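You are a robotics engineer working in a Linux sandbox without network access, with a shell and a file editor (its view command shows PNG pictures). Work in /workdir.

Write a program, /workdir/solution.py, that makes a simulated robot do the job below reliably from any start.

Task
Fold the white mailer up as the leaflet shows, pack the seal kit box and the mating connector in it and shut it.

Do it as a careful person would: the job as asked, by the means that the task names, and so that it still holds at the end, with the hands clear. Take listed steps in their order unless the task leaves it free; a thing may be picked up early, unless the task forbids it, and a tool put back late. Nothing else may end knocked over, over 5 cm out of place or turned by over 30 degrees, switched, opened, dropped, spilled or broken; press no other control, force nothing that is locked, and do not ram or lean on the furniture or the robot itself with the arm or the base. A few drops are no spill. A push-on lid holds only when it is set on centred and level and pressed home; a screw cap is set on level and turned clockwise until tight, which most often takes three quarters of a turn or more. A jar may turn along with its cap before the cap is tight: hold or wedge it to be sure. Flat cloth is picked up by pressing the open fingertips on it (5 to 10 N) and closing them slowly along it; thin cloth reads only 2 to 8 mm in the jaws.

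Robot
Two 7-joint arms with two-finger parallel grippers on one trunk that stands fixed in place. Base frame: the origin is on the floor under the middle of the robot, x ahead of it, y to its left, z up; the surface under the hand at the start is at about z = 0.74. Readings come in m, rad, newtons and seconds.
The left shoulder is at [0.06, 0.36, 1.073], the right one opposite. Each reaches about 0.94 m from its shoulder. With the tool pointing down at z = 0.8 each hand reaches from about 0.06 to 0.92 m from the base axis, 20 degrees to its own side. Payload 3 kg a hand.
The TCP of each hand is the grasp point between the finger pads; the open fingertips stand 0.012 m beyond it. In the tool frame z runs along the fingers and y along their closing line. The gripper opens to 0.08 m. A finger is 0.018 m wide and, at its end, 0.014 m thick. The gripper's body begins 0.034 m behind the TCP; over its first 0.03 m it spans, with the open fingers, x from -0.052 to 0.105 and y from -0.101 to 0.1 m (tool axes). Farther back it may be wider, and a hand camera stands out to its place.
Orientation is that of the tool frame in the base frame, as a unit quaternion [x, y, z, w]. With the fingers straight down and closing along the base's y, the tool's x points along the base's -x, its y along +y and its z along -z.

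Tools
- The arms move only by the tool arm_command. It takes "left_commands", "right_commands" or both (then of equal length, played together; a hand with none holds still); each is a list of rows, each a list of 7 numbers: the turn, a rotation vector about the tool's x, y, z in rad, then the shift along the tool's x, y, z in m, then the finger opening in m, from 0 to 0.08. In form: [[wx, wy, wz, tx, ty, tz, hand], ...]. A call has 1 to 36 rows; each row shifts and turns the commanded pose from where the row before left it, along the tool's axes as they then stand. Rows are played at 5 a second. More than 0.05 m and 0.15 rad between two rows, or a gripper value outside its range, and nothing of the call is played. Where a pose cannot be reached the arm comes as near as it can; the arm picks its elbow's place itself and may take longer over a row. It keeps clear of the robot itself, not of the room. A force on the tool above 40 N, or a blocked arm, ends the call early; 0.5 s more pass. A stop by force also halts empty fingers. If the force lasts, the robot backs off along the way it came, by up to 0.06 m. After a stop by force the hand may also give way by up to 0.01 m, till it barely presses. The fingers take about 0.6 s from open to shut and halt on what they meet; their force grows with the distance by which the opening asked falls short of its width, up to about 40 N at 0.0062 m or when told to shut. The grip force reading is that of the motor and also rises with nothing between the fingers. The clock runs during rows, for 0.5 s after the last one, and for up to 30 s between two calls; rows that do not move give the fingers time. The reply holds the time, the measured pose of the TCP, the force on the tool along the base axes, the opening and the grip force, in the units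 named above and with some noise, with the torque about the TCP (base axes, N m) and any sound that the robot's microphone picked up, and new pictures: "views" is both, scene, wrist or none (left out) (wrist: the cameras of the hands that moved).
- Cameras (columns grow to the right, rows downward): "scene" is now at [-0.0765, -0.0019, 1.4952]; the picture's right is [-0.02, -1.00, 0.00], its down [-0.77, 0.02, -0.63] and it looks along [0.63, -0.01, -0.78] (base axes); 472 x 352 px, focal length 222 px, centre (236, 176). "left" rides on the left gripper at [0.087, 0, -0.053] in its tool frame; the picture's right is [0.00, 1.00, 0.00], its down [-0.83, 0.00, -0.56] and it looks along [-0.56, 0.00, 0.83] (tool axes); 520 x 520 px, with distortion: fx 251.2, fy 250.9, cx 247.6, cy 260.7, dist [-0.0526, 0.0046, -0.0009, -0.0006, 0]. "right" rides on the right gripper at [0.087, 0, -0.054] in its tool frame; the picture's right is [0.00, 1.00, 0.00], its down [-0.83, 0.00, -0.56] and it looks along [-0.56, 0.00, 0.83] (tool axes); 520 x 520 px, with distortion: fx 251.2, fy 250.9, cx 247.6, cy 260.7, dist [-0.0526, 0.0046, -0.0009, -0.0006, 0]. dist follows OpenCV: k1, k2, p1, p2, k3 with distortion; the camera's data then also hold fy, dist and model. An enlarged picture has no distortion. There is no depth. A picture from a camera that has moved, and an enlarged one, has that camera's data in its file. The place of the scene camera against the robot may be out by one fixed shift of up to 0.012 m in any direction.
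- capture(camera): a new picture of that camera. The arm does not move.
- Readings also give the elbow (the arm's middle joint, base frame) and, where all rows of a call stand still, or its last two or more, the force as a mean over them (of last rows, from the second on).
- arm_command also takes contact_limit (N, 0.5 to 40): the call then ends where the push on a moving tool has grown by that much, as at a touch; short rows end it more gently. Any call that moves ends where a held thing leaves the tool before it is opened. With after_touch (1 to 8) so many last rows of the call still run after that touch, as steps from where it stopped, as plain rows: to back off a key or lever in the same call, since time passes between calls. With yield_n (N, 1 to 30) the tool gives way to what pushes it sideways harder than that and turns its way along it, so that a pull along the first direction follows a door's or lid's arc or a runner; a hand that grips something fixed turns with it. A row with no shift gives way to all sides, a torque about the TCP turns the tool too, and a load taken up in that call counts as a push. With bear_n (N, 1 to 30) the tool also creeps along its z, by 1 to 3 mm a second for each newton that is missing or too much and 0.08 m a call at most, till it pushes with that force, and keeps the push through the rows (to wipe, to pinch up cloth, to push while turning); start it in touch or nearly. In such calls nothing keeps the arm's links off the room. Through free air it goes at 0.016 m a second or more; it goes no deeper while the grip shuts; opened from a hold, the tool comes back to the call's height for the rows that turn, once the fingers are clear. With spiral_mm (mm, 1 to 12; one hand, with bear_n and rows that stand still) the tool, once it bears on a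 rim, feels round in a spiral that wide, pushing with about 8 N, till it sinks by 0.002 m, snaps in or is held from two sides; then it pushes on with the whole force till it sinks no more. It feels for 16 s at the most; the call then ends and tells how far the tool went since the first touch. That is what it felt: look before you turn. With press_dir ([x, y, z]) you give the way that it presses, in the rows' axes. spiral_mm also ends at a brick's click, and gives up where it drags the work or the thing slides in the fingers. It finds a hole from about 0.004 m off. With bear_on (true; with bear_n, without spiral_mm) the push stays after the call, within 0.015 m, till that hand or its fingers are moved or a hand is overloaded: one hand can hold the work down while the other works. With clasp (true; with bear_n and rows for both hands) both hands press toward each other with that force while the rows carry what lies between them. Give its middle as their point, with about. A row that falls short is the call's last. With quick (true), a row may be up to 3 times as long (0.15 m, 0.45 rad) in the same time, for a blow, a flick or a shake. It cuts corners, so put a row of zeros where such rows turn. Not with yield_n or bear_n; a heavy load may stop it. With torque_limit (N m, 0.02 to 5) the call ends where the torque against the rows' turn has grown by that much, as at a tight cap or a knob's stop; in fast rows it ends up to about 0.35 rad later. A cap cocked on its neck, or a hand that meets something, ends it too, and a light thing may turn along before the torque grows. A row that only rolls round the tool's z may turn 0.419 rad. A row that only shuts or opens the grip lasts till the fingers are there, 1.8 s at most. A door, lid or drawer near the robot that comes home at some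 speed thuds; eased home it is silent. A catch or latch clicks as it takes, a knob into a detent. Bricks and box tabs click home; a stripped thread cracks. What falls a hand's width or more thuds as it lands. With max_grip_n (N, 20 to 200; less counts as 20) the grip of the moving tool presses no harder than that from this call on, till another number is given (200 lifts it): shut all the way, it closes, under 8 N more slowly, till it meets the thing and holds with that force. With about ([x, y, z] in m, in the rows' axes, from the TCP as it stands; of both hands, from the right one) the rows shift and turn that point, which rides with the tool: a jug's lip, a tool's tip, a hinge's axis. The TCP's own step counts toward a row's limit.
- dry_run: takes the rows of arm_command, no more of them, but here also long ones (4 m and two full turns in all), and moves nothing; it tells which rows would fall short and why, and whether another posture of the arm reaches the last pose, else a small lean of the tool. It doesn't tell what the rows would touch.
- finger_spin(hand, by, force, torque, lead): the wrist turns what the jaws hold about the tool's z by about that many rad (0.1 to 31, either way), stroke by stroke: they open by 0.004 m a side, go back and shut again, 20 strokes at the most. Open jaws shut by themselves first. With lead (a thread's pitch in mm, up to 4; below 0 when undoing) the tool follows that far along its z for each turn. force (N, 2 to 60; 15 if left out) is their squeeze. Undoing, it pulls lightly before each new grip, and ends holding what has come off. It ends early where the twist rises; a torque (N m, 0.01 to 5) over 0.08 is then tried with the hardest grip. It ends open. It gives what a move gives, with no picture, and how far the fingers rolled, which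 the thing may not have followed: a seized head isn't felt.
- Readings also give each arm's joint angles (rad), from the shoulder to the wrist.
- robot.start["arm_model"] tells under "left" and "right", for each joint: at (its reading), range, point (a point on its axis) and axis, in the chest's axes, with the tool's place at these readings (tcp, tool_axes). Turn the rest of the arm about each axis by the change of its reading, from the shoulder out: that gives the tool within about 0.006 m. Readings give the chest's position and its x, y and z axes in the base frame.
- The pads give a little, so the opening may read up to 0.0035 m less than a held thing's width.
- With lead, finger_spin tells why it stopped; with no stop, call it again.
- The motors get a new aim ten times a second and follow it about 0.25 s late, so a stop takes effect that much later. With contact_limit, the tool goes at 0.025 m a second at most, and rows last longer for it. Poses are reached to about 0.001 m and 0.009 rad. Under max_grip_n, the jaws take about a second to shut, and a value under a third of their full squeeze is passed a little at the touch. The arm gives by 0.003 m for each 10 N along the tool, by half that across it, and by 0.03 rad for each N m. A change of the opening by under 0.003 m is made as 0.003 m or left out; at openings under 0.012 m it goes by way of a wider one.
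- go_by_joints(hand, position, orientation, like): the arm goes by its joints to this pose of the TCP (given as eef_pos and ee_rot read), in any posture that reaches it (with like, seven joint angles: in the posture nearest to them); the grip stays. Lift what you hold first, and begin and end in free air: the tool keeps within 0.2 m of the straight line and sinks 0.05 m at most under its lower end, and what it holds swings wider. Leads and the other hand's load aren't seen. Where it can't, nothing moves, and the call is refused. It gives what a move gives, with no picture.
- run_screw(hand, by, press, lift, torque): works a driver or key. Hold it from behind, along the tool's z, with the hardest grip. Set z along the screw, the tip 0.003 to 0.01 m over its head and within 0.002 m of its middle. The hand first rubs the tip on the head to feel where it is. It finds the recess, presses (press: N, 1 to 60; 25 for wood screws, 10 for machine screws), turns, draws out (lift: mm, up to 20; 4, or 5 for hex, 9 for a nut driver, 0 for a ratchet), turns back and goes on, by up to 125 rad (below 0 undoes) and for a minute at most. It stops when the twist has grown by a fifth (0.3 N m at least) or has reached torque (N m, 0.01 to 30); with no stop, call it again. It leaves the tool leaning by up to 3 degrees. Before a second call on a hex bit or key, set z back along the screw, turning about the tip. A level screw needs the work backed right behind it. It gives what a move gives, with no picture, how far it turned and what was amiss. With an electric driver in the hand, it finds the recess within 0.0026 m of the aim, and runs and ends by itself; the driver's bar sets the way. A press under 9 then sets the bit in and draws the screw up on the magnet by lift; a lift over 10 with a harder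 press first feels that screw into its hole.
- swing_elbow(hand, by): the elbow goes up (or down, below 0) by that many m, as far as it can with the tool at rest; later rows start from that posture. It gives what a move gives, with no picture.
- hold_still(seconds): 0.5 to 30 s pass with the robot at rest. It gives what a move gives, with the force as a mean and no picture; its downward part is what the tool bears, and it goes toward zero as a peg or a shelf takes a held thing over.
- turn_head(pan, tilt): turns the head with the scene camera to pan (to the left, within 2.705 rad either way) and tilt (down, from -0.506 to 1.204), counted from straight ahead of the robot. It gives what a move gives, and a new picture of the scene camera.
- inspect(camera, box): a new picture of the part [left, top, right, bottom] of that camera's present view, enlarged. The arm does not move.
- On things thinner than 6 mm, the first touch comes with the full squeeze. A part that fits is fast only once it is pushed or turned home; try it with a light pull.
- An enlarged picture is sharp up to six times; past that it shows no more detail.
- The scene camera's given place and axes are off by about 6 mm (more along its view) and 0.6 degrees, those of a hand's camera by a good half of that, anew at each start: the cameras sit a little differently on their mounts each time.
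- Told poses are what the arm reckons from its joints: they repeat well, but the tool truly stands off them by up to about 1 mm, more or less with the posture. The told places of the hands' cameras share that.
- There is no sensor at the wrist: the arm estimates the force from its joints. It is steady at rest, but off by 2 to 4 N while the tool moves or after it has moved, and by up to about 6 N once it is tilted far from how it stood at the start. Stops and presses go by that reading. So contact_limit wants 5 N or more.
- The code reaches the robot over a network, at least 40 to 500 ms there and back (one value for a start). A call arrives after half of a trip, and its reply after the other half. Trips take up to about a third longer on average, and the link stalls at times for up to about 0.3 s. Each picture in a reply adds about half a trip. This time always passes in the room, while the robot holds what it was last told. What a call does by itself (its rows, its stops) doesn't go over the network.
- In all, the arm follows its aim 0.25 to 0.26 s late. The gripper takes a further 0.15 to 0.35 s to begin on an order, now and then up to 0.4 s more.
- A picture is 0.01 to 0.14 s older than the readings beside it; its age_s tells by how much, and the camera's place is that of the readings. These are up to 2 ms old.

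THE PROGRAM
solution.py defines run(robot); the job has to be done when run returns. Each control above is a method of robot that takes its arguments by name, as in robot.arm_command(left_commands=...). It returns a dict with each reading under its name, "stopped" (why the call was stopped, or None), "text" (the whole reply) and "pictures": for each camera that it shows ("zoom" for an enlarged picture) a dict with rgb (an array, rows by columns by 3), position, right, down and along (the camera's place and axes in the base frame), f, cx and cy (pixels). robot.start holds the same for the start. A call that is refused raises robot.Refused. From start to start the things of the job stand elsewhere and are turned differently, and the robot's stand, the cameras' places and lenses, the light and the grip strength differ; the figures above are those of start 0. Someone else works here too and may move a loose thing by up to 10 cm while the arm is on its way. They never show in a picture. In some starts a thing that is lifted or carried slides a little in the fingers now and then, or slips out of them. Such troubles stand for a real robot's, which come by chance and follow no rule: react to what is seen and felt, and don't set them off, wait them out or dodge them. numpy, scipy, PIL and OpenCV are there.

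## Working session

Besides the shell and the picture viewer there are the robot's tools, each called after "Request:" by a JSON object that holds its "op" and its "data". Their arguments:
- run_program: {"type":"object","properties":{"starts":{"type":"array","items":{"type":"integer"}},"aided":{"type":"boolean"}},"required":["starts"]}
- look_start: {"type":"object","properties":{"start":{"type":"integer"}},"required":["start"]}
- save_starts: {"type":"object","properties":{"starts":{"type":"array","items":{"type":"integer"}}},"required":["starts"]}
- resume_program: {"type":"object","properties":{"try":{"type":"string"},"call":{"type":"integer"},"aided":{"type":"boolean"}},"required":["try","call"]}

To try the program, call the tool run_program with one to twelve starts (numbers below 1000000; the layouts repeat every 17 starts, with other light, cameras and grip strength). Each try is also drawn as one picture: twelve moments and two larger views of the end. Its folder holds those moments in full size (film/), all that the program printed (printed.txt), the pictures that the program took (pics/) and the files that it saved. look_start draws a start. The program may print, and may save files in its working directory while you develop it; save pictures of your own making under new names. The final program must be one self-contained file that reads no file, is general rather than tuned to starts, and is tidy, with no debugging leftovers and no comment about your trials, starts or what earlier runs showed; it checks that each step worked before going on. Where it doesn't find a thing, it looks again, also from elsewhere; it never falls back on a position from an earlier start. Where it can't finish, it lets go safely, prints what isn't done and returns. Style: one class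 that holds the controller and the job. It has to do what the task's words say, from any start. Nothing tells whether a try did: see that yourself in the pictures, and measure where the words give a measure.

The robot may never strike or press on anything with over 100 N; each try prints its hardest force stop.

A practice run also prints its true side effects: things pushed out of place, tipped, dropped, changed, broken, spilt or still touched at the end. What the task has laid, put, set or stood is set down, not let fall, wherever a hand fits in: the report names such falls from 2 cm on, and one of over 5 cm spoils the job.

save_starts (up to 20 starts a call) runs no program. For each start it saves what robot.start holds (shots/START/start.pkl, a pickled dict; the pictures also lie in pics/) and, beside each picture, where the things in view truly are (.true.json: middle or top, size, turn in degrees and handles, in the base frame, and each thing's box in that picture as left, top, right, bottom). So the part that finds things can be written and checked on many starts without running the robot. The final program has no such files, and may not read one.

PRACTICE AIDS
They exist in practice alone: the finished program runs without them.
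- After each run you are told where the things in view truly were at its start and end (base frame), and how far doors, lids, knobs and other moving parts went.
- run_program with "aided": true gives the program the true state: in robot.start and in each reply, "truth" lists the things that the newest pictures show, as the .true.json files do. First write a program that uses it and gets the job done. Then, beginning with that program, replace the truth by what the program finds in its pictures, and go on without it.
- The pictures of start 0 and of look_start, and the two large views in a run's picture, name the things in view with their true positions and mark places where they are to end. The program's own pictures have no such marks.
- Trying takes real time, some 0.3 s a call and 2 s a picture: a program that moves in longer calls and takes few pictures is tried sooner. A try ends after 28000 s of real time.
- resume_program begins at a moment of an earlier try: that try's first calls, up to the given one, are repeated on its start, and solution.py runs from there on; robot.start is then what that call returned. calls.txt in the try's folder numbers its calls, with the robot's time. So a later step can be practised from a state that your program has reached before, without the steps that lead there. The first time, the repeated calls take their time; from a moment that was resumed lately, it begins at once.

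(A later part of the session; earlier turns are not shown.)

Request:
{"op": "run_program", "data": {"starts": [55,34,35,36,39,40,42,43,47,48,49,50]}}

```text
start 55: the program ran to its end; ended at 822 s after 257 calls; force stops 0; side effects: none; picture: runs/066_start55/film.png
truly, at the start (base frame, m): white mailer middle [0.644, -0.057, 0.741], turned -144.0 degrees; seal kit box middle [0.654, 0.279, 0.749], turned 156.0 degrees; white mailer inside top [0.646, -0.06, 0.743], turned -144.0 degrees; mating connector middle [0.588, -0.332, 0.75], turned 102.0 degrees; white mailer right inner wall middle [0.488, -0.169, 0.741], turned to 0.0 degrees (shut 90.0, open 0.0); white mailer right wall top middle [0.517, -0.149, 0.741], turned to 0.0 degrees (shut 90.0, open 0.0); white mailer right outer wall middle [0.546, -0.128, 0.741], turned to -0.0 degrees (shut 90.0, open 0.0); white mailer right back ear middle [0.605, -0.189, 0.741], turned to 0.0 degrees (shut 90.0, open 0.0); white mailer right front ear middle [0.506, -0.051, 0.741], turned to -0.0 degrees (shut 90.0, open 0.0); white mailer front wall middle [0.593, 0.013, 0.741], turned to 0.0 degrees (shut 90.0, open 0.0); white mailer right lid wing middle [0.662, -0.255, 0.741], turned to 0.0 degrees (shut 90.0, open 0.0); white mailer left front ear middle [0.682, 0.076, 0.741], turned to -0.0 degrees (shut 90.0, open 0.0); white mailer back wall middle [0.695, -0.127, 0.741], turned to -0.0 degrees (shut 90.0, open 0.0); white mailer lid middle [0.744, -0.196, 0.741], turned to -0.0 degrees (shut 90.0, open 0.0); white mailer left outer wall middle [0.742, 0.014, 0.741], turned to -0.0 degrees (shut 90.0, open 0.0); white mailer left wall top middle [0.771, 0.035, 0.741], turned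 to 0.0 degrees (shut 90.0, open 0.0)
truly, at the end (base frame, m): white mailer middle [0.579, 0.005, 0.741], turned -176.0 degrees; seal kit box middle [0.598, 0.0, 0.752], turned 94.0 degrees; white mailer inside top [0.579, 0.001, 0.743], turned -176.0 degrees; white mailer front wall middle [0.575, 0.059, 0.774], turned to 89.2 degrees (shut 90.0, open 0.0); white mailer tuck flap middle [0.575, 0.056, 0.773], turned to 88.3 degrees (shut 90.0, open 0.0); white mailer back wall middle [0.582, -0.048, 0.774], turned to 91.2 degrees (shut 90.0, open 0.0); white mailer right front ear middle [0.492, 0.03, 0.773], turned to 89.5 degrees (shut 90.0, open 0.0); white mailer right wall top middle [0.494, -0.001, 0.807], turned to 89.3 degrees (shut 90.0, open 0.0); white mailer lid middle [0.579, 0.005, 0.804], turned to 91.4 degrees (shut 90.0, open 0.0); white mailer right lid wing middle [0.505, -0.001, 0.78], turned to 97.4 degrees (shut 90.0, open 0.0); white mailer right outer wall middle [0.49, -0.001, 0.774], turned to 89.6 degrees (shut 90.0, open 0.0); white mailer right inner wall middle [0.497, 0.0, 0.775], turned to 90.0 degrees (shut 90.0, open 0.0); white mailer left front ear middle [0.662, 0.041, 0.773], turned to 89.5 degrees (shut 90.0, open 0.0); white mailer left wall top middle [0.664, 0.01, 0.807], turned to 88.7 degrees (shut 90.0, open 0.0); white mailer left lid wing middle [0.652, 0.008, 0.78], turned to 97.9 degrees (shut 90.0, open 0.0); white mailer left inner wall middle [0.66, 0.01, 0.775], turned to 90.6 degrees (shut 90.0, open 0.0)
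truly, parts that move: white mailer right inner wall turns from 90 (shut) to 0 (open) degrees: 0 at the start, 0 to 121.1 on the way, 90 at the end; white mailer right wall top turns from 90 (shut) to 0 (open) degrees: 0 at the start, 0 to 90.8 on the way, 89.3 at the end; white mailer right outer wall turns from 90 (shut) to 0 (open) degrees: -0 at the start, -0 to 90.4 on the way, 89.6 at the end; white mailer right back ear turns from 90 (shut) to 0 (open) degrees: 0 at the start, -1.3 to 145.2 on the way, 89.5 at the end; white mailer right front ear turns from 90 (shut) to 0 (open) degrees: -0 at the start, -0 to 151.8 on the way, 89.5 at the end; white mailer front wall turns from 90 (shut) to 0 (open) degrees: 0 at the start, 0 to 130.4 on the way, 89.2 at the end; white mailer right lid wing turns from 90 (shut) to 0 (open) degrees: 0 at the start, -1.5 to 162.9 on the way, 97.4 at the end; white mailer left front ear turns from 90 (shut) to 0 (open) degrees: -0 at the start, -0 to 151.7 on the way, 89.5 at the end
Done: the mailer is folded, packed and shut.

start 34: the program ran to its end; ended at 947 s after 285 calls; force stops 1, the hardest at 40 N; side effects: none; picture: runs/066_start34/film.png
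truly, at the start (base frame, m): white mailer middle [0.517, -0.047, 0.741], turned -128.0 degrees; seal kit box middle [0.654, 0.233, 0.749], turned -156.0 degrees; white mailer inside top [0.52, -0.049, 0.743], turned -128.0 degrees; mating connector middle [0.448, -0.303, 0.75], turned 51.0 degrees; white mailer right back ear middle [0.518, -0.185, 0.741], turned to 0.0 degrees (shut 90.0, open 0.0); white mailer right inner wall middle [0.399, -0.199, 0.741], turned to 0.0 degrees (shut 90.0, open 0.0); white mailer right wall top middle [0.421, -0.171, 0.741], turned to 0.0 degrees (shut 90.0, open 0.0); white mailer right lid wing middle [0.591, -0.231, 0.741], turned to 0.0 degrees (shut 90.0, open 0.0); white mailer left inner wall middle [0.634, 0.105, 0.741], turned to 0.0 degrees (shut 90.0, open 0.0); white mailer right outer wall middle [0.443, -0.142, 0.741], turned to -0.0 degrees (shut 90.0, open 0.0); white mailer left wall top middle [0.613, 0.078, 0.741], turned to 0.0 degrees (shut 90.0, open 0.0); white mailer left outer wall middle [0.591, 0.049, 0.741], turned to -0.0 degrees (shut 90.0, open 0.0); white mailer left front ear middle [0.516, 0.092, 0.741], turned to -0.0 degrees (shut 90.0, open 0.0); white mailer back wall middle [0.585, -0.1, 0.741], turned to -0.0 degrees (shut 90.0, open 0.0); white mailer lid middle [0.653, -0.151, 0.741], turned to -0.0 degrees (shut 90.0, open 0.0); white mailer right front ear middle [0.383, -0.081, 0.741], turned to -0.0 degrees (shut 90.0, open 0.0)
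truly, at the end (base frame, m): white mailer middle [0.51, 0.001, 0.741], turned -175.0 degrees; seal kit box middle [0.531, 0.001, 0.752], turned 95.0 degrees; white mailer inside top [0.511, -0.003, 0.743], turned -175.0 degrees; white mailer front wall middle [0.505, 0.055, 0.774], turned to 89.2 degrees (shut 90.0, open 0.0); white mailer back wall middle [0.515, -0.052, 0.774], turned to 91.2 degrees (shut 90.0, open 0.0); white mailer tuck flap middle [0.506, 0.052, 0.773], turned to 88.2 degrees (shut 90.0, open 0.0); white mailer right back ear middle [0.428, -0.036, 0.772], turned to 89.5 degrees (shut 90.0, open 0.0); white mailer right wall top middle [0.425, -0.007, 0.807], turned to 87.9 degrees (shut 90.0, open 0.0); white mailer right front ear middle [0.423, 0.023, 0.773], turned to 89.5 degrees (shut 90.0, open 0.0); white mailer left front ear middle [0.592, 0.039, 0.773], turned to 89.5 degrees (shut 90.0, open 0.0); white mailer lid middle [0.51, 0.001, 0.804], turned to 91.4 degrees (shut 90.0, open 0.0); white mailer right lid wing middle [0.437, -0.007, 0.78], turned to 97.0 degrees (shut 90.0, open 0.0); white mailer left wall top middle [0.595, 0.009, 0.807], turned to 89.1 degrees (shut 90.0, open 0.0); white mailer right inner wall middle [0.429, -0.007, 0.775], turned to 91.5 degrees (shut 90.0, open 0.0); white mailer right outer wall middle [0.422, -0.007, 0.774], turned to 89.6 degrees (shut 90.0, open 0.0); white mailer left lid wing middle [0.585, 0.006, 0.78], turned to 93.9 degrees (shut 90.0, open 0.0)
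truly, parts that move: white mailer right back ear turns from 90 (shut) to 0 (open) degrees: 0 at the start, -1.3 to 147 on the way, 89.5 at the end; white mailer right inner wall turns from 90 (shut) to 0 (open) degrees: 0 at the start, 0 to 122.2 on the way, 91.5 at the end; white mailer right wall top turns from 90 (shut) to 0 (open) degrees: 0 at the start, 0 to 89.4 on the way, 87.9 at the end; white mailer right lid wing turns from 90 (shut) to 0 (open) degrees: 0 at the start, -1.4 to 162.4 on the way, 97 at the end; white mailer left inner wall turns from 90 (shut) to 0 (open) degrees: 0 at the start, 0 to 104.8 on the way, 90.3 at the end; white mailer right outer wall turns from 90 (shut) to 0 (open) degrees: -0 at the start, -0 to 90.4 on the way, 89.6 at the end; white mailer left wall top turns from 90 (shut) to 0 (open) degrees: 0 at the start, -0.3 to 99.3 on the way, 89.1 at the end; white mailer left outer wall turns from 90 (shut) to 0 (open) degrees: -0 at the start, -0 to 90.4 on the way, 89.6 at the end
Trouble in packing the seal kit box: a move ended early (stopped in row 4 (left hand): the held thing left the tool; the commanded pose is now the measured one)
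Done: the mailer is folded, packed and shut.

start 35: the program ran to its end; ended at 854 s after 280 calls; force stops 0; side effects: none; picture: runs/066_start35/film.png
truly, at the start (base frame, m): white mailer middle [0.403, -0.111, 0.741], turned -113.0 degrees; seal kit box middle [0.353, 0.234, 0.749], turned -49.0 degrees; white mailer inside top [0.406, -0.113, 0.743], turned -113.0 degrees; mating connector middle [0.379, -0.422, 0.75], turned 90.0 degrees; white mailer right inner wall middle [0.326, -0.288, 0.741], turned to 0.0 degrees (shut 90.0, open 0.0); white mailer right back ear middle [0.438, -0.245, 0.741], turned to 0.0 degrees (shut 90.0, open 0.0); white mailer right wall top middle [0.34, -0.255, 0.741], turned to 0.0 degrees (shut 90.0, open 0.0); white mailer right outer wall middle [0.355, -0.222, 0.741], turned to -0.0 degrees (shut 90.0, open 0.0); white mailer right lid wing middle [0.52, -0.272, 0.741], turned to 0.0 degrees (shut 90.0, open 0.0); white mailer left inner wall middle [0.479, 0.065, 0.741], turned to 0.0 degrees (shut 90.0, open 0.0); white mailer left wall top middle [0.465, 0.033, 0.741], turned to 0.0 degrees (shut 90.0, open 0.0); white mailer left outer wall middle [0.451, 0.0, 0.741], turned to -0.0 degrees (shut 90.0, open 0.0); white mailer left back ear middle [0.524, -0.045, 0.741], turned to 0.0 degrees (shut 90.0, open 0.0); white mailer left front ear middle [0.368, 0.022, 0.741], turned to -0.0 degrees (shut 90.0, open 0.0); white mailer right front ear middle [0.281, -0.177, 0.741], turned to -0.0 degrees (shut 90.0, open 0.0); white mailer back wall middle [0.482, -0.146, 0.741], turned to -0.0 degrees (shut 90.0, open 0.0)
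truly, at the end (base frame, m): white mailer middle [0.512, 0.004, 0.741], turned -174.0 degrees; seal kit box middle [0.529, 0.003, 0.752], turned -83.0 degrees; white mailer inside top [0.512, 0.0, 0.743], turned -174.0 degrees; white mailer front wall middle [0.505, 0.058, 0.774], turned to 89.2 degrees (shut 90.0, open 0.0); white mailer tuck flap middle [0.506, 0.055, 0.773], turned to 88.2 degrees (shut 90.0, open 0.0); white mailer back wall middle [0.518, -0.049, 0.774], turned to 91.2 degrees (shut 90.0, open 0.0); white mailer right back ear middle [0.43, -0.035, 0.772], turned to 89.5 degrees (shut 90.0, open 0.0); white mailer left front ear middle [0.593, 0.044, 0.773], turned to 89.5 degrees (shut 90.0, open 0.0); white mailer right front ear middle [0.423, 0.024, 0.773], turned to 89.5 degrees (shut 90.0, open 0.0); white mailer right wall top middle [0.427, -0.006, 0.807], turned to 89.1 degrees (shut 90.0, open 0.0); white mailer lid middle [0.512, 0.003, 0.804], turned to 91.4 degrees (shut 90.0, open 0.0); white mailer left wall top middle [0.596, 0.013, 0.807], turned to 90.1 degrees (shut 90.0, open 0.0); white mailer right lid wing middle [0.438, -0.006, 0.78], turned to 97.5 degrees (shut 90.0, open 0.0); white mailer right inner wall middle [0.431, -0.006, 0.775], turned to 90.2 degrees (shut 90.0, open 0.0); white mailer right outer wall middle [0.424, -0.006, 0.774], turned to 89.6 degrees (shut 90.0, open 0.0); white mailer left lid wing middle [0.585, 0.011, 0.78], turned to 97.3 degrees (shut 90.0, open 0.0)
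truly, parts that move: white mailer right inner wall turns from 90 (shut) to 0 (open) degrees: 0 at the start, 0 to 121.9 on the way, 90.2 at the end; white mailer right back ear turns from 90 (shut) to 0 (open) degrees: 0 at the start, -1.2 to 146.2 on the way, 89.5 at the end; white mailer right wall top turns from 90 (shut) to 0 (open) degrees: 0 at the start, 0 to 90.5 on the way, 89.1 at the end; white mailer right outer wall turns from 90 (shut) to 0 (open) degrees: -0 at the start, -0 to 90.4 on the way, 89.6 at the end; white mailer right lid wing turns from 90 (shut) to 0 (open) degrees: 0 at the start, -1.5 to 162.9 on the way, 97.5 at the end; white mailer left inner wall turns from 90 (shut) to 0 (open) degrees: 0 at the start, 0 to 101.6 on the way, 89.2 at the end; white mailer left wall top turns from 90 (shut) to 0 (open) degrees: 0 at the start, -0.3 to 99.3 on the way, 90.1 at the end; white mailer left outer wall turns from 90 (shut) to 0 (open) degrees: -0 at the start, -0 to 90.4 on the way, 89.6 at the end
Trouble in packing the seal kit box: a move ended early (stopped in row 5 (left hand): the held thing left the tool; the commanded pose is now the measured one)
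Trouble in packing the mating connector: a move ended early (stopped in row 7 (right hand): the held thing left the tool; the commanded pose is now the measured one)
Done: the mailer is folded, packed and shut.

start 36: the program ran to its end; ended at 821 s after 241 calls; force stops 0; side effects: none; picture: runs/066_start36/film.png
truly, at the start (base frame, m): white mailer middle [0.671, -0.142, 0.741], turned 45.0 degrees; seal kit box middle [0.588, 0.175, 0.749], turned -178.0 degrees; white mailer inside top [0.668, -0.139, 0.743], turned 45.0 degrees; mating connector middle [0.491, -0.397, 0.75], turned -58.0 degrees; white mailer left inner wall middle [0.536, -0.279, 0.741], turned to 0.0 degrees (shut 90.0, open 0.0); white mailer left wall top middle [0.561, -0.254, 0.741], turned to 0.0 degrees (shut 90.0, open 0.0); white mailer right lid wing middle [0.62, 0.05, 0.741], turned to 0.0 degrees (shut 90.0, open 0.0); white mailer left outer wall middle [0.586, -0.228, 0.741], turned to -0.0 degrees (shut 90.0, open 0.0); white mailer left front ear middle [0.656, -0.279, 0.741], turned to -0.0 degrees (shut 90.0, open 0.0); white mailer tuck flap middle [0.491, 0.035, 0.741], turned to -0.0 degrees (shut 90.0, open 0.0); white mailer lid middle [0.549, -0.022, 0.741], turned to -0.0 degrees (shut 90.0, open 0.0); white mailer right back ear middle [0.687, -0.005, 0.741], turned to 0.0 degrees (shut 90.0, open 0.0); white mailer back wall middle [0.609, -0.081, 0.741], turned to -0.0 degrees (shut 90.0, open 0.0); white mailer left back ear middle [0.534, -0.16, 0.741], turned to 0.0 degrees (shut 90.0, open 0.0); white mailer left lid wing middle [0.478, -0.094, 0.741], turned to 0.0 degrees (shut 90.0, open 0.0); white mailer right outer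 wall middle [0.756, -0.056, 0.741], turned to -0.0 degrees (shut 90.0, open 0.0)
truly, at the end (base frame, m): white mailer middle [0.529, 0.007, 0.741], turned -176.0 degrees; seal kit box middle [0.544, 0.006, 0.752], turned 94.0 degrees; white mailer inside top [0.529, 0.003, 0.743], turned -176.0 degrees; white mailer front wall middle [0.525, 0.061, 0.774], turned to 89.2 degrees (shut 90.0, open 0.0); white mailer tuck flap middle [0.526, 0.058, 0.773], turned to 88.2 degrees (shut 90.0, open 0.0); white mailer back wall middle [0.532, -0.046, 0.774], turned to 91.1 degrees (shut 90.0, open 0.0); white mailer right front ear middle [0.442, 0.032, 0.773], turned to 89.5 degrees (shut 90.0, open 0.0); white mailer right back ear middle [0.446, -0.028, 0.772], turned to 89.5 degrees (shut 90.0, open 0.0); white mailer lid middle [0.529, 0.007, 0.804], turned to 91.4 degrees (shut 90.0, open 0.0); white mailer right wall top middle [0.444, 0.001, 0.807], turned to 88.8 degrees (shut 90.0, open 0.0); white mailer left front ear middle [0.612, 0.043, 0.773], turned to 89.5 degrees (shut 90.0, open 0.0); white mailer right lid wing middle [0.456, 0.001, 0.78], turned to 98.4 degrees (shut 90.0, open 0.0); white mailer left wall top middle [0.614, 0.013, 0.807], turned to 89.5 degrees (shut 90.0, open 0.0); white mailer right inner wall middle [0.448, 0.002, 0.775], turned to 90.6 degrees (shut 90.0, open 0.0); white mailer right outer wall middle [0.441, 0.001, 0.774], turned to 89.6 degrees (shut 90.0, open 0.0); white mailer left lid wing middle [0.603, 0.011, 0.78], turned to 96.7 degrees (shut 90.0, open 0.0)
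truly, parts that move: white mailer left inner wall turns from 90 (shut) to 0 (open) degrees: 0 at the start, 0 to 108.7 on the way, 89.8 at the end; white mailer left wall top turns from 90 (shut) to 0 (open) degrees: 0 at the start, 0 to 99.1 on the way, 89.5 at the end; white mailer right lid wing turns from 90 (shut) to 0 (open) degrees: 0 at the start, -1.5 to 164.6 on the way, 98.4 at the end; white mailer left outer wall turns from 90 (shut) to 0 (open) degrees: -0 at the start, -0 to 90.4 on the way, 89.6 at the end; white mailer left front ear turns from 90 (shut) to 0 (open) degrees: -0 at the start, -0 to 151.8 on the way, 89.5 at the end; white mailer tuck flap turns from 90 (shut) to 0 (open) degrees: -0 at the start, -0 to 111.2 on the way, 88.2 at the end; white mailer lid turns from 90 (shut) to 0 (open) degrees: -0 at the start, -5 to 91.4 on the way, 91.4 at the end; white mailer right back ear turns from 90 (shut) to 0 (open) degrees: 0 at the start, -5 to 147.7 on the way, 89.5 at the end
Done: the mailer is folded, packed and shut.

start 39: the program ran to its end; ended at 870 s after 274 calls; force stops 0; side effects: none; picture: runs/066_start39/film.png
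truly, at the start (base frame, m): white mailer middle [0.663, -0.2, 0.741], turned 113.0 degrees; seal kit box middle [0.565, 0.202, 0.749], turned 138.0 degrees; white mailer inside top [0.659, -0.202, 0.743], turned 113.0 degrees; mating connector middle [0.495, -0.435, 0.75], turned -69.0 degrees; white mailer left lid wing middle [0.546, -0.361, 0.741], turned to 0.0 degrees (shut 90.0, open 0.0); white mailer lid middle [0.505, -0.269, 0.741], turned to -0.0 degrees (shut 90.0, open 0.0); white mailer left back ear middle [0.628, -0.334, 0.741], turned to 0.0 degrees (shut 90.0, open 0.0); white mailer tuck flap middle [0.431, -0.301, 0.741], turned to -0.0 degrees (shut 90.0, open 0.0); white mailer back wall middle [0.583, -0.235, 0.741], turned to -0.0 degrees (shut 90.0, open 0.0); white mailer right lid wing middle [0.465, -0.176, 0.741], turned to 0.0 degrees (shut 90.0, open 0.0); white mailer left outer wall middle [0.711, -0.311, 0.741], turned to -0.0 degrees (shut 90.0, open 0.0); white mailer right inner wall middle [0.586, -0.024, 0.741], turned to 0.0 degrees (shut 90.0, open 0.0); white mailer left wall top middle [0.725, -0.344, 0.741], turned to 0.0 degrees (shut 90.0, open 0.0); white mailer right wall top middle [0.6, -0.056, 0.741], turned to 0.0 degrees (shut 90.0, open 0.0); white mailer left inner wall middle [0.739, -0.377, 0.741], turned to 0.0 degrees (shut 90.0, open 0.0); white mailer right back ear middle [0.541, -0.134, 0.741], turned to 0.0 degrees (shut 90.0, open 0.0)
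truly, at the end (base frame, m): white mailer middle [0.531, 0.003, 0.741], turned -174.0 degrees; seal kit box middle [0.548, -0.001, 0.752], turned 97.0 degrees; white mailer inside top [0.531, -0.001, 0.743], turned -174.0 degrees; white mailer front wall middle [0.525, 0.057, 0.774], turned to 89.2 degrees (shut 90.0, open 0.0); white mailer tuck flap middle [0.525, 0.054, 0.773], turned to 88.3 degrees (shut 90.0, open 0.0); white mailer back wall middle [0.536, -0.05, 0.774], turned to 91.2 degrees (shut 90.0, open 0.0); white mailer right front ear middle [0.443, 0.025, 0.773], turned to 89.5 degrees (shut 90.0, open 0.0); white mailer right wall top middle [0.446, -0.006, 0.807], turned to 88.5 degrees (shut 90.0, open 0.0); white mailer lid middle [0.531, 0.003, 0.804], turned to 91.4 degrees (shut 90.0, open 0.0); white mailer left front ear middle [0.612, 0.042, 0.773], turned to 89.5 degrees (shut 90.0, open 0.0); white mailer right lid wing middle [0.457, -0.006, 0.78], turned to 95.9 degrees (shut 90.0, open 0.0); white mailer right inner wall middle [0.45, -0.005, 0.775], turned to 90.8 degrees (shut 90.0, open 0.0); white mailer right outer wall middle [0.443, -0.006, 0.774], turned to 89.6 degrees (shut 90.0, open 0.0); white mailer left wall top middle [0.615, 0.012, 0.806], turned to 90.7 degrees (shut 90.0, open 0.0); white mailer left lid wing middle [0.605, 0.009, 0.78], turned to 95.5 degrees (shut 90.0, open 0.0); white mailer left inner wall middle [0.612, 0.011, 0.774], turned to 88.7 degrees (shut 90.0, open 0.0)
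truly, parts that move: white mailer left lid wing turns from 90 (shut) to 0 (open) degrees: 0 at the start, 0 to 159.5 on the way, 95.5 at the end; white mailer lid turns from 90 (shut) to 0 (open) degrees: -0 at the start, -4.9 to 91.4 on the way, 91.4 at the end; white mailer left back ear turns from 90 (shut) to 0 (open) degrees: 0 at the start, -4.9 to 148.6 on the way, 89.5 at the end; white mailer tuck flap turns from 90 (shut) to 0 (open) degrees: -0 at the start, -0 to 112.6 on the way, 88.3 at the end; white mailer back wall turns from 90 (shut) to 0 (open) degrees: -0 at the start, -0 to 138 on the way, 91.2 at the end; white mailer right lid wing turns from 90 (shut) to 0 (open) degrees: 0 at the start, -1.5 to 161.1 on the way, 95.9 at the end; white mailer left outer wall turns from 90 (shut) to 0 (open) degrees: -0 at the start, -0 to 90.4 on the way, 89.6 at the end; white mailer right inner wall turns from 90 (shut) to 0 (open) degrees: 0 at the start, 0 to 121.1 on the way, 90.8 at the end
Trouble in packing the mating connector: the mating connector does not go in
Done: the mailer is folded, packed and shut.

start 40: the program ran to its end; ended at 887 s after 275 calls; force stops 1, the hardest at 40 N; side effects: none; picture: runs/066_start40/film.png
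truly, at the start (base frame, m): white mailer middle [0.38, -0.089, 0.741], turned -73.0 degrees; seal kit box middle [0.575, 0.149, 0.749], turned 179.0 degrees; white mailer inside top [0.384, -0.088, 0.743], turned -73.0 degrees; mating connector middle [0.647, -0.219, 0.75], turned -79.0 degrees; white mailer left lid wing middle [0.514, 0.059, 0.741], turned to 0.0 degrees (shut 90.0, open 0.0); white mailer left back ear middle [0.429, 0.041, 0.741], turned to 0.0 degrees (shut 90.0, open 0.0); white mailer right inner wall middle [0.437, -0.272, 0.741], turned to 0.0 degrees (shut 90.0, open 0.0); white mailer lid middle [0.544, -0.037, 0.741], turned to -0.0 degrees (shut 90.0, open 0.0); white mailer left inner wall middle [0.323, 0.095, 0.741], turned to 0.0 degrees (shut 90.0, open 0.0); white mailer tuck flap middle [0.621, -0.013, 0.741], turned to -0.0 degrees (shut 90.0, open 0.0); white mailer left wall top middle [0.333, 0.061, 0.741], turned to 0.0 degrees (shut 90.0, open 0.0); white mailer right wall top middle [0.427, -0.238, 0.741], turned to 0.0 degrees (shut 90.0, open 0.0); white mailer left outer wall middle [0.344, 0.027, 0.741], turned to -0.0 degrees (shut 90.0, open 0.0); white mailer back wall middle [0.463, -0.063, 0.741], turned to -0.0 degrees (shut 90.0, open 0.0); white mailer right outer wall middle [0.416, -0.204, 0.741], turned to -0.0 degrees (shut 90.0, open 0.0); white mailer right back ear middle [0.494, -0.167, 0.741], turned to 0.0 degrees (shut 90.0, open 0.0)
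truly, at the end (base frame, m): white mailer middle [0.51, 0.003, 0.741], turned -174.0 degrees; seal kit box middle [0.526, 0.004, 0.752], turned 96.0 degrees; white mailer inside top [0.51, -0.001, 0.743], turned -174.0 degrees; white mailer front wall middle [0.504, 0.057, 0.774], turned to 89.2 degrees (shut 90.0, open 0.0); white mailer tuck flap middle [0.505, 0.054, 0.773], turned to 88.2 degrees (shut 90.0, open 0.0); white mailer back wall middle [0.515, -0.051, 0.774], turned to 91.2 degrees (shut 90.0, open 0.0); white mailer right back ear middle [0.428, -0.036, 0.772], turned to 89.5 degrees (shut 90.0, open 0.0); white mailer left front ear middle [0.591, 0.042, 0.773], turned to 89.5 degrees (shut 90.0, open 0.0); white mailer right front ear middle [0.422, 0.024, 0.773], turned to 89.5 degrees (shut 90.0, open 0.0); white mailer right wall top middle [0.425, -0.006, 0.807], turned to 88.9 degrees (shut 90.0, open 0.0); white mailer lid middle [0.51, 0.002, 0.804], turned to 91.4 degrees (shut 90.0, open 0.0); white mailer left wall top middle [0.595, 0.011, 0.807], turned to 89.5 degrees (shut 90.0, open 0.0); white mailer right lid wing middle [0.436, -0.006, 0.78], turned to 97.4 degrees (shut 90.0, open 0.0); white mailer right inner wall middle [0.429, -0.006, 0.775], turned to 90.5 degrees (shut 90.0, open 0.0); white mailer right outer wall middle [0.422, -0.007, 0.774], turned to 89.6 degrees (shut 90.0, open 0.0); white mailer left lid wing middle [0.584, 0.009, 0.78], turned to 95.5 degrees (shut 90.0, open 0.0)
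truly, parts that move: white mailer left lid wing turns from 90 (shut) to 0 (open) degrees: 0 at the start, 0 to 159.4 on the way, 95.5 at the end; white mailer left back ear turns from 90 (shut) to 0 (open) degrees: 0 at the start, -1.2 to 149.2 on the way, 89.5 at the end; white mailer right inner wall turns from 90 (shut) to 0 (open) degrees: 0 at the start, 0 to 122.4 on the way, 90.5 at the end; white mailer lid turns from 90 (shut) to 0 (open) degrees: -0 at the start, -4.6 to 91.4 on the way, 91.4 at the end; white mailer left inner wall turns from 90 (shut) to 0 (open) degrees: 0 at the start, 0 to 106.3 on the way, 89.9 at the end; white mailer tuck flap turns from 90 (shut) to 0 (open) degrees: -0 at the start, -0 to 112.6 on the way, 88.2 at the end; white mailer left wall top turns from 90 (shut) to 0 (open) degrees: 0 at the start, 0 to 99.3 on the way, 89.5 at the end; white mailer right wall top turns from 90 (shut) to 0 (open) degrees: 0 at the start, -0.3 to 90.3 on the way, 88.9 at the end
Done: the mailer is folded, packed and shut.

start 42: the program ran to its end; ended at 867 s after 270 calls; force stops 0; side effects: none; picture: runs/066_start42/film.png
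truly, at the start (base frame, m): white mailer middle [0.473, -0.089, 0.741], turned -131.0 degrees; seal kit box middle [0.631, 0.18, 0.749], turned 18.0 degrees; white mailer inside top [0.476, -0.092, 0.743], turned -131.0 degrees; mating connector middle [0.483, -0.378, 0.75], turned -103.0 degrees; white mailer right lid wing middle [0.535, -0.278, 0.741], turned to 0.0 degrees (shut 90.0, open 0.0); white mailer right back ear middle [0.465, -0.227, 0.741], turned to 0.0 degrees (shut 90.0, open 0.0); white mailer lid middle [0.602, -0.203, 0.741], turned to -0.0 degrees (shut 90.0, open 0.0); white mailer tuck flap middle [0.663, -0.256, 0.741], turned to -0.0 degrees (shut 90.0, open 0.0); white mailer back wall middle [0.538, -0.147, 0.741], turned to -0.0 degrees (shut 90.0, open 0.0); white mailer right outer wall middle [0.393, -0.181, 0.741], turned to -0.0 degrees (shut 90.0, open 0.0); white mailer right wall top middle [0.369, -0.207, 0.741], turned to 0.0 degrees (shut 90.0, open 0.0); white mailer right inner wall middle [0.346, -0.234, 0.741], turned to 0.0 degrees (shut 90.0, open 0.0); white mailer left lid wing middle [0.668, -0.127, 0.741], turned to 0.0 degrees (shut 90.0, open 0.0); white mailer left front ear middle [0.481, 0.048, 0.741], turned to -0.0 degrees (shut 90.0, open 0.0); white mailer front wall middle [0.408, -0.033, 0.741], turned to 0.0 degrees (shut 90.0, open 0.0); white mailer left back ear middle [0.609, -0.064, 0.741], turned to 0.0 degrees (shut 90.0, open 0.0)
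truly, at the end (base frame, m): white mailer middle [0.51, 0.007, 0.741], turned -173.0 degrees; seal kit box middle [0.53, 0.005, 0.752], turned -82.0 degrees; white mailer inside top [0.511, 0.003, 0.743], turned -173.0 degrees; white mailer front wall middle [0.503, 0.061, 0.774], turned to 89.2 degrees (shut 90.0, open 0.0); white mailer tuck flap middle [0.504, 0.058, 0.773], turned to 88.2 degrees (shut 90.0, open 0.0); white mailer back wall middle [0.517, -0.046, 0.774], turned to 91.2 degrees (shut 90.0, open 0.0); white mailer right back ear middle [0.429, -0.032, 0.772], turned to 89.5 degrees (shut 90.0, open 0.0); white mailer left front ear middle [0.591, 0.048, 0.773], turned to 89.5 degrees (shut 90.0, open 0.0); white mailer right front ear middle [0.422, 0.027, 0.773], turned to 89.5 degrees (shut 90.0, open 0.0); white mailer lid middle [0.51, 0.007, 0.804], turned to 91.4 degrees (shut 90.0, open 0.0); white mailer right wall top middle [0.426, -0.003, 0.807], turned to 88.9 degrees (shut 90.0, open 0.0); white mailer left wall top middle [0.595, 0.018, 0.807], turned to 89.4 degrees (shut 90.0, open 0.0); white mailer right lid wing middle [0.437, -0.003, 0.78], turned to 97.4 degrees (shut 90.0, open 0.0); white mailer left lid wing middle [0.584, 0.015, 0.78], turned to 97.2 degrees (shut 90.0, open 0.0); white mailer right inner wall middle [0.429, -0.003, 0.775], turned to 90.4 degrees (shut 90.0, open 0.0); white mailer right outer wall middle [0.422, -0.004, 0.774], turned to 89.6 degrees (shut 90.0, open 0.0)
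truly, parts that move: white mailer right lid wing turns from 90 (shut) to 0 (open) degrees: 0 at the start, 0 to 163.1 on the way, 97.4 at the end; white mailer right back ear turns from 90 (shut) to 0 (open) degrees: 0 at the start, -1.3 to 144 on the way, 89.5 at the end; white mailer lid turns from 90 (shut) to 0 (open) degrees: -0 at the start, -5.1 to 91.4 on the way, 91.4 at the end; white mailer tuck flap turns from 90 (shut) to 0 (open) degrees: -0 at the start, -0 to 112.1 on the way, 88.2 at the end; white mailer back wall turns from 90 (shut) to 0 (open) degrees: -0 at the start, -0 to 138.2 on the way, 91.2 at the end; white mailer right outer wall turns from 90 (shut) to 0 (open) degrees: -0 at the start, -0 to 90.4 on the way, 89.6 at the end; white mailer right wall top turns from 90 (shut) to 0 (open) degrees: 0 at the start, 0 to 90.3 on the way, 88.9 at the end; white mailer right inner wall turns from 90 (shut) to 0 (open) degrees: 0 at the start, 0 to 122.1 on the way, 90.4 at the end
Done: the mailer is folded, packed and shut.

start 43: the program ran to its end; ended at 908 s after 258 calls; force stops 0; side effects: none; picture: runs/066_start43/film.png
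truly, at the start (base frame, m): white mailer middle [0.559, -0.041, 0.741], turned 156.0 degrees; seal kit box middle [0.507, 0.239, 0.749], turned -98.0 degrees; white mailer inside top [0.558, -0.045, 0.743], turned 156.0 degrees; mating connector middle [0.665, -0.336, 0.75], turned 25.0 degrees; white mailer tuck flap middle [0.456, -0.272, 0.741], turned to -0.0 degrees (shut 90.0, open 0.0); white mailer lid middle [0.489, -0.198, 0.741], turned to -0.0 degrees (shut 90.0, open 0.0); white mailer left lid wing middle [0.582, -0.239, 0.741], turned to 0.0 degrees (shut 90.0, open 0.0); white mailer right lid wing middle [0.397, -0.156, 0.741], turned to 0.0 degrees (shut 90.0, open 0.0); white mailer back wall middle [0.524, -0.12, 0.741], turned to -0.0 degrees (shut 90.0, open 0.0); white mailer front wall middle [0.594, 0.038, 0.741], turned to 0.0 degrees (shut 90.0, open 0.0); white mailer right front ear middle [0.495, 0.081, 0.741], turned to -0.0 degrees (shut 90.0, open 0.0); white mailer left back ear middle [0.624, -0.163, 0.741], turned to 0.0 degrees (shut 90.0, open 0.0); white mailer right back ear middle [0.425, -0.074, 0.741], turned to 0.0 degrees (shut 90.0, open 0.0); white mailer left front ear middle [0.693, -0.008, 0.741], turned to -0.0 degrees (shut 90.0, open 0.0); white mailer left outer wall middle [0.67, -0.09, 0.741], turned to -0.0 degrees (shut 90.0, open 0.0); white mailer right outer wall middle [0.449, 0.008, 0.741], turned to -0.0 degrees (shut 90.0, open 0.0)
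truly, at the end (base frame, m): white mailer middle [0.507, 0.007, 0.741], turned -176.0 degrees; seal kit box middle [0.524, 0.004, 0.752], turned -86.0 degrees; white mailer inside top [0.508, 0.003, 0.743], turned -176.0 degrees; white mailer front wall middle [0.503, 0.061, 0.774], turned to 89.2 degrees (shut 90.0, open 0.0); white mailer tuck flap middle [0.503, 0.058, 0.773], turned to 88.3 degrees (shut 90.0, open 0.0); white mailer back wall middle [0.511, -0.046, 0.774], turned to 91.2 degrees (shut 90.0, open 0.0); white mailer right front ear middle [0.42, 0.031, 0.773], turned to 89.5 degrees (shut 90.0, open 0.0); white mailer left front ear middle [0.59, 0.044, 0.773], turned to 89.5 degrees (shut 90.0, open 0.0); white mailer right back ear middle [0.425, -0.029, 0.772], turned to 89.5 degrees (shut 90.0, open 0.0); white mailer lid middle [0.507, 0.007, 0.804], turned to 91.3 degrees (shut 90.0, open 0.0); white mailer right wall top middle [0.422, 0.0, 0.807], turned to 88.9 degrees (shut 90.0, open 0.0); white mailer left wall top middle [0.592, 0.014, 0.807], turned to 90.2 degrees (shut 90.0, open 0.0); white mailer right lid wing middle [0.434, 0.0, 0.78], turned to 97.1 degrees (shut 90.0, open 0.0); white mailer left lid wing middle [0.581, 0.011, 0.78], turned to 97.4 degrees (shut 90.0, open 0.0); white mailer right inner wall middle [0.426, 0.001, 0.775], turned to 90.5 degrees (shut 90.0, open 0.0); white mailer left inner wall middle [0.588, 0.013, 0.775], turned to 89.2 degrees (shut 90.0, open 0.0)
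truly, parts that move: white mailer tuck flap turns from 90 (shut) to 0 (open) degrees: -0 at the start, -0 to 114.1 on the way, 88.3 at the end; white mailer lid turns from 90 (shut) to 0 (open) degrees: -0 at the start, -4.6 to 91.4 on the way, 91.3 at the end; white mailer left lid wing turns from 90 (shut) to 0 (open) degrees: 0 at the start, 0 to 162.6 on the way, 97.4 at the end; white mailer right lid wing turns from 90 (shut) to 0 (open) degrees: 0 at the start, 0 to 162.1 on the way, 97.1 at the end; white mailer back wall turns from 90 (shut) to 0 (open) degrees: -0 at the start, -0 to 138.4 on the way, 91.2 at the end; white mailer front wall turns from 90 (shut) to 0 (open) degrees: 0 at the start, 0 to 130.1 on the way, 89.2 at the end; white mailer right front ear turns from 90 (shut) to 0 (open) degrees: -0 at the start, -0 to 152.8 on the way, 89.5 at the end; white mailer left back ear turns from 90 (shut) to 0 (open) degrees: 0 at the start, -5.5 to 149.5 on the way, 89.5 at the end
Done: the mailer is folded, packed and shut.

start 47: the program ran to its end; ended at 894 s after 269 calls; force stops 0; side effects: none; picture: runs/066_start47/film.png
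truly, at the start (base frame, m): white mailer middle [0.474, -0.081, 0.741], turned 52.0 degrees; seal kit box middle [0.341, 0.354, 0.749], turned 179.0 degrees; white mailer inside top [0.471, -0.078, 0.743], turned 52.0 degrees; mating connector middle [0.398, -0.351, 0.75], turned -45.0 degrees; white mailer left front ear middle [0.475, -0.219, 0.741], turned to -0.0 degrees (shut 90.0, open 0.0); white mailer right lid wing middle [0.4, 0.104, 0.741], turned to 0.0 degrees (shut 90.0, open 0.0); white mailer left outer wall middle [0.4, -0.176, 0.741], turned to -0.0 degrees (shut 90.0, open 0.0); white mailer right back ear middle [0.473, 0.058, 0.741], turned to 0.0 degrees (shut 90.0, open 0.0); white mailer left wall top middle [0.378, -0.205, 0.741], turned to 0.0 degrees (shut 90.0, open 0.0); white mailer front wall middle [0.542, -0.133, 0.741], turned to 0.0 degrees (shut 90.0, open 0.0); white mailer right inner wall middle [0.591, 0.071, 0.741], turned to 0.0 degrees (shut 90.0, open 0.0); white mailer left inner wall middle [0.356, -0.233, 0.741], turned to 0.0 degrees (shut 90.0, open 0.0); white mailer right wall top middle [0.57, 0.044, 0.741], turned to 0.0 degrees (shut 90.0, open 0.0); white mailer right outer wall middle [0.548, 0.015, 0.741], turned to -0.0 degrees (shut 90.0, open 0.0); white mailer left back ear middle [0.34, -0.115, 0.741], turned to 0.0 degrees (shut 90.0, open 0.0); white mailer lid middle [0.338, 0.024, 0.741], turned to -0.0 degrees (shut 90.0, open 0.0)
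truly, at the end (base frame, m): white mailer middle [0.509, 0.003, 0.741], turned -175.0 degrees; seal kit box middle [0.527, 0.0, 0.752], turned 95.0 degrees; white mailer inside top [0.509, -0.001, 0.743], turned -175.0 degrees; white mailer front wall middle [0.504, 0.057, 0.774], turned to 89.2 degrees (shut 90.0, open 0.0); white mailer tuck flap middle [0.505, 0.054, 0.773], turned to 88.3 degrees (shut 90.0, open 0.0); white mailer back wall middle [0.513, -0.05, 0.774], turned to 91.2 degrees (shut 90.0, open 0.0); white mailer right back ear middle [0.427, -0.034, 0.772], turned to 89.5 degrees (shut 90.0, open 0.0); white mailer right front ear middle [0.422, 0.026, 0.773], turned to 89.5 degrees (shut 90.0, open 0.0); white mailer left front ear middle [0.591, 0.04, 0.773], turned to 89.5 degrees (shut 90.0, open 0.0); white mailer lid middle [0.509, 0.003, 0.804], turned to 91.4 degrees (shut 90.0, open 0.0); white mailer right wall top middle [0.424, -0.004, 0.807], turned to 89.6 degrees (shut 90.0, open 0.0); white mailer left wall top middle [0.594, 0.01, 0.807], turned to 88.6 degrees (shut 90.0, open 0.0); white mailer right lid wing middle [0.435, -0.005, 0.78], turned to 97.1 degrees (shut 90.0, open 0.0); white mailer right inner wall middle [0.428, -0.004, 0.775], turned to 89.8 degrees (shut 90.0, open 0.0); white mailer right outer wall middle [0.421, -0.004, 0.774], turned to 89.6 degrees (shut 90.0, open 0.0); white mailer left lid wing middle [0.585, 0.008, 0.78], turned to 92.3 degrees (shut 90.0, open 0.0)
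truly, parts that move: white mailer left front ear turns from 90 (shut) to 0 (open) degrees: -0 at the start, -0 to 151.6 on the way, 89.5 at the end; white mailer right lid wing turns from 90 (shut) to 0 (open) degrees: 0 at the start, 0 to 162.4 on the way, 97.1 at the end; white mailer left outer wall turns from 90 (shut) to 0 (open) degrees: -0 at the start, -0 to 90.4 on the way, 89.6 at the end; white mailer right back ear turns from 90 (shut) to 0 (open) degrees: 0 at the start, -5.2 to 147.4 on the way, 89.5 at the end; white mailer left wall top turns from 90 (shut) to 0 (open) degrees: 0 at the start, 0 to 99.3 on the way, 88.6 at the end; white mailer front wall turns from 90 (shut) to 0 (open) degrees: 0 at the start, 0 to 130.2 on the way, 89.2 at the end; white mailer right inner wall turns from 90 (shut) to 0 (open) degrees: 0 at the start, 0 to 119.9 on the way, 89.8 at the end; white mailer left inner wall turns from 90 (shut) to 0 (open) degrees: 0 at the start, 0 to 106.8 on the way, 90.8 at the end
Done: the mailer is folded, packed and shut.

start 48: the program ran to its end; ended at 918 s after 264 calls; force stops 0; side effects: none; picture: runs/066_start48/film.png
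truly, at the start (base frame, m): white mailer middle [0.563, 0.154, 0.741], turned 143.0 degrees; seal kit box middle [0.54, 0.385, 0.749], turned -152.0 degrees; white mailer inside top [0.56, 0.151, 0.743], turned 143.0 degrees; mating connector middle [0.61, -0.215, 0.75], turned 144.0 degrees; white mailer right front ear middle [0.528, 0.287, 0.741], turned to -0.0 degrees (shut 90.0, open 0.0); white mailer right outer wall middle [0.467, 0.227, 0.741], turned to -0.0 degrees (shut 90.0, open 0.0); white mailer right wall top middle [0.438, 0.249, 0.741], turned to 0.0 degrees (shut 90.0, open 0.0); white mailer front wall middle [0.615, 0.222, 0.741], turned to 0.0 degrees (shut 90.0, open 0.0); white mailer right inner wall middle [0.41, 0.27, 0.741], turned to 0.0 degrees (shut 90.0, open 0.0); white mailer tuck flap middle [0.409, -0.047, 0.741], turned to -0.0 degrees (shut 90.0, open 0.0); white mailer lid middle [0.459, 0.017, 0.741], turned to -0.0 degrees (shut 90.0, open 0.0); white mailer right lid wing middle [0.378, 0.079, 0.741], turned to 0.0 degrees (shut 90.0, open 0.0); white mailer left lid wing middle [0.539, -0.044, 0.741], turned to 0.0 degrees (shut 90.0, open 0.0); white mailer right back ear middle [0.425, 0.152, 0.741], turned to 0.0 degrees (shut 90.0, open 0.0); white mailer back wall middle [0.51, 0.085, 0.741], turned to -0.0 degrees (shut 90.0, open 0.0); white mailer left front ear middle [0.701, 0.155, 0.741], turned to -0.0 degrees (shut 90.0, open 0.0)
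truly, at the end (base frame, m): white mailer middle [0.509, 0.004, 0.741], turned -174.0 degrees; seal kit box middle [0.527, 0.002, 0.752], turned 96.0 degrees; white mailer inside top [0.509, 0.0, 0.743], turned -174.0 degrees; white mailer front wall middle [0.503, 0.058, 0.774], turned to 89.2 degrees (shut 90.0, open 0.0); white mailer tuck flap middle [0.503, 0.055, 0.773], turned to 88.3 degrees (shut 90.0, open 0.0); white mailer back wall middle [0.514, -0.049, 0.774], turned to 91.2 degrees (shut 90.0, open 0.0); white mailer left front ear middle [0.59, 0.043, 0.773], turned to 89.5 degrees (shut 90.0, open 0.0); white mailer right front ear middle [0.421, 0.025, 0.773], turned to 89.5 degrees (shut 90.0, open 0.0); white mailer lid middle [0.509, 0.004, 0.804], turned to 91.4 degrees (shut 90.0, open 0.0); white mailer right wall top middle [0.424, -0.005, 0.807], turned to 89.2 degrees (shut 90.0, open 0.0); white mailer left wall top middle [0.594, 0.013, 0.807], turned to 89.0 degrees (shut 90.0, open 0.0); white mailer right lid wing middle [0.436, -0.005, 0.78], turned to 98.2 degrees (shut 90.0, open 0.0); white mailer right inner wall middle [0.428, -0.005, 0.775], turned to 90.2 degrees (shut 90.0, open 0.0); white mailer right outer wall middle [0.421, -0.005, 0.774], turned to 89.6 degrees (shut 90.0, open 0.0); white mailer left lid wing middle [0.583, 0.01, 0.78], turned to 97.0 degrees (shut 90.0, open 0.0); white mailer left inner wall middle [0.59, 0.012, 0.775], turned to 90.4 degrees (shut 90.0, open 0.0)
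truly, parts that move: white mailer right front ear turns from 90 (shut) to 0 (open) degrees: -0 at the start, -0 to 151.6 on the way, 89.5 at the end; white mailer right outer wall turns from 90 (shut) to 0 (open) degrees: -0 at the start, -0 to 90.4 on the way, 89.6 at the end; white mailer right wall top turns from 90 (shut) to 0 (open) degrees: 0 at the start, 0 to 90.5 on the way, 89.2 at the end; white mailer front wall turns from 90 (shut) to 0 (open) degrees: 0 at the start, 0 to 130 on the way, 89.2 at the end; white mailer right inner wall turns from 90 (shut) to 0 (open) degrees: 0 at the start, 0 to 117.9 on the way, 90.2 at the end; white mailer tuck flap turns from 90 (shut) to 0 (open) degrees: -0 at the start, -0 to 112.5 on the way, 88.3 at the end; white mailer lid turns from 90 (shut) to 0 (open) degrees: -0 at the start, -4.7 to 91.4 on the way, 91.4 at the end; white mailer right lid wing turns from 90 (shut) to 0 (open) degrees: 0 at the start, 0 to 164.1 on the way, 98.2 at the end
Done: the mailer is folded, packed and shut.

start 49: the program ran to its end; ended at 881 s after 261 calls; force stops 0; side effects: none; picture: runs/066_start49/film.png
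truly, at the start (base frame, m): white mailer middle [0.589, -0.096, 0.741], turned -84.0 degrees; seal kit box middle [0.46, 0.204, 0.749], turned 83.0 degrees; white mailer inside top [0.593, -0.095, 0.743], turned -84.0 degrees; mating connector middle [0.658, -0.402, 0.75], turned 49.0 degrees; white mailer left inner wall middle [0.568, 0.095, 0.741], turned to 0.0 degrees (shut 90.0, open 0.0); white mailer left wall top middle [0.572, 0.06, 0.741], turned to 0.0 degrees (shut 90.0, open 0.0); white mailer left outer wall middle [0.576, 0.025, 0.741], turned to -0.0 degrees (shut 90.0, open 0.0); white mailer left front ear middle [0.492, 0.003, 0.741], turned to -0.0 degrees (shut 90.0, open 0.0); white mailer left back ear middle [0.662, 0.022, 0.741], turned to 0.0 degrees (shut 90.0, open 0.0); white mailer right front ear middle [0.516, -0.213, 0.741], turned to -0.0 degrees (shut 90.0, open 0.0); white mailer front wall middle [0.503, -0.105, 0.741], turned to 0.0 degrees (shut 90.0, open 0.0); white mailer left lid wing middle [0.748, 0.023, 0.741], turned to 0.0 degrees (shut 90.0, open 0.0); white mailer back wall middle [0.675, -0.086, 0.741], turned to -0.0 degrees (shut 90.0, open 0.0); white mailer right inner wall middle [0.609, -0.287, 0.741], turned to 0.0 degrees (shut 90.0, open 0.0); white mailer right wall top middle [0.606, -0.252, 0.741], turned to 0.0 degrees (shut 90.0, open 0.0); white mailer right outer wall middle [0.602, -0.216, 0.741], turned to -0.0 degrees (shut 90.0, open 0.0)
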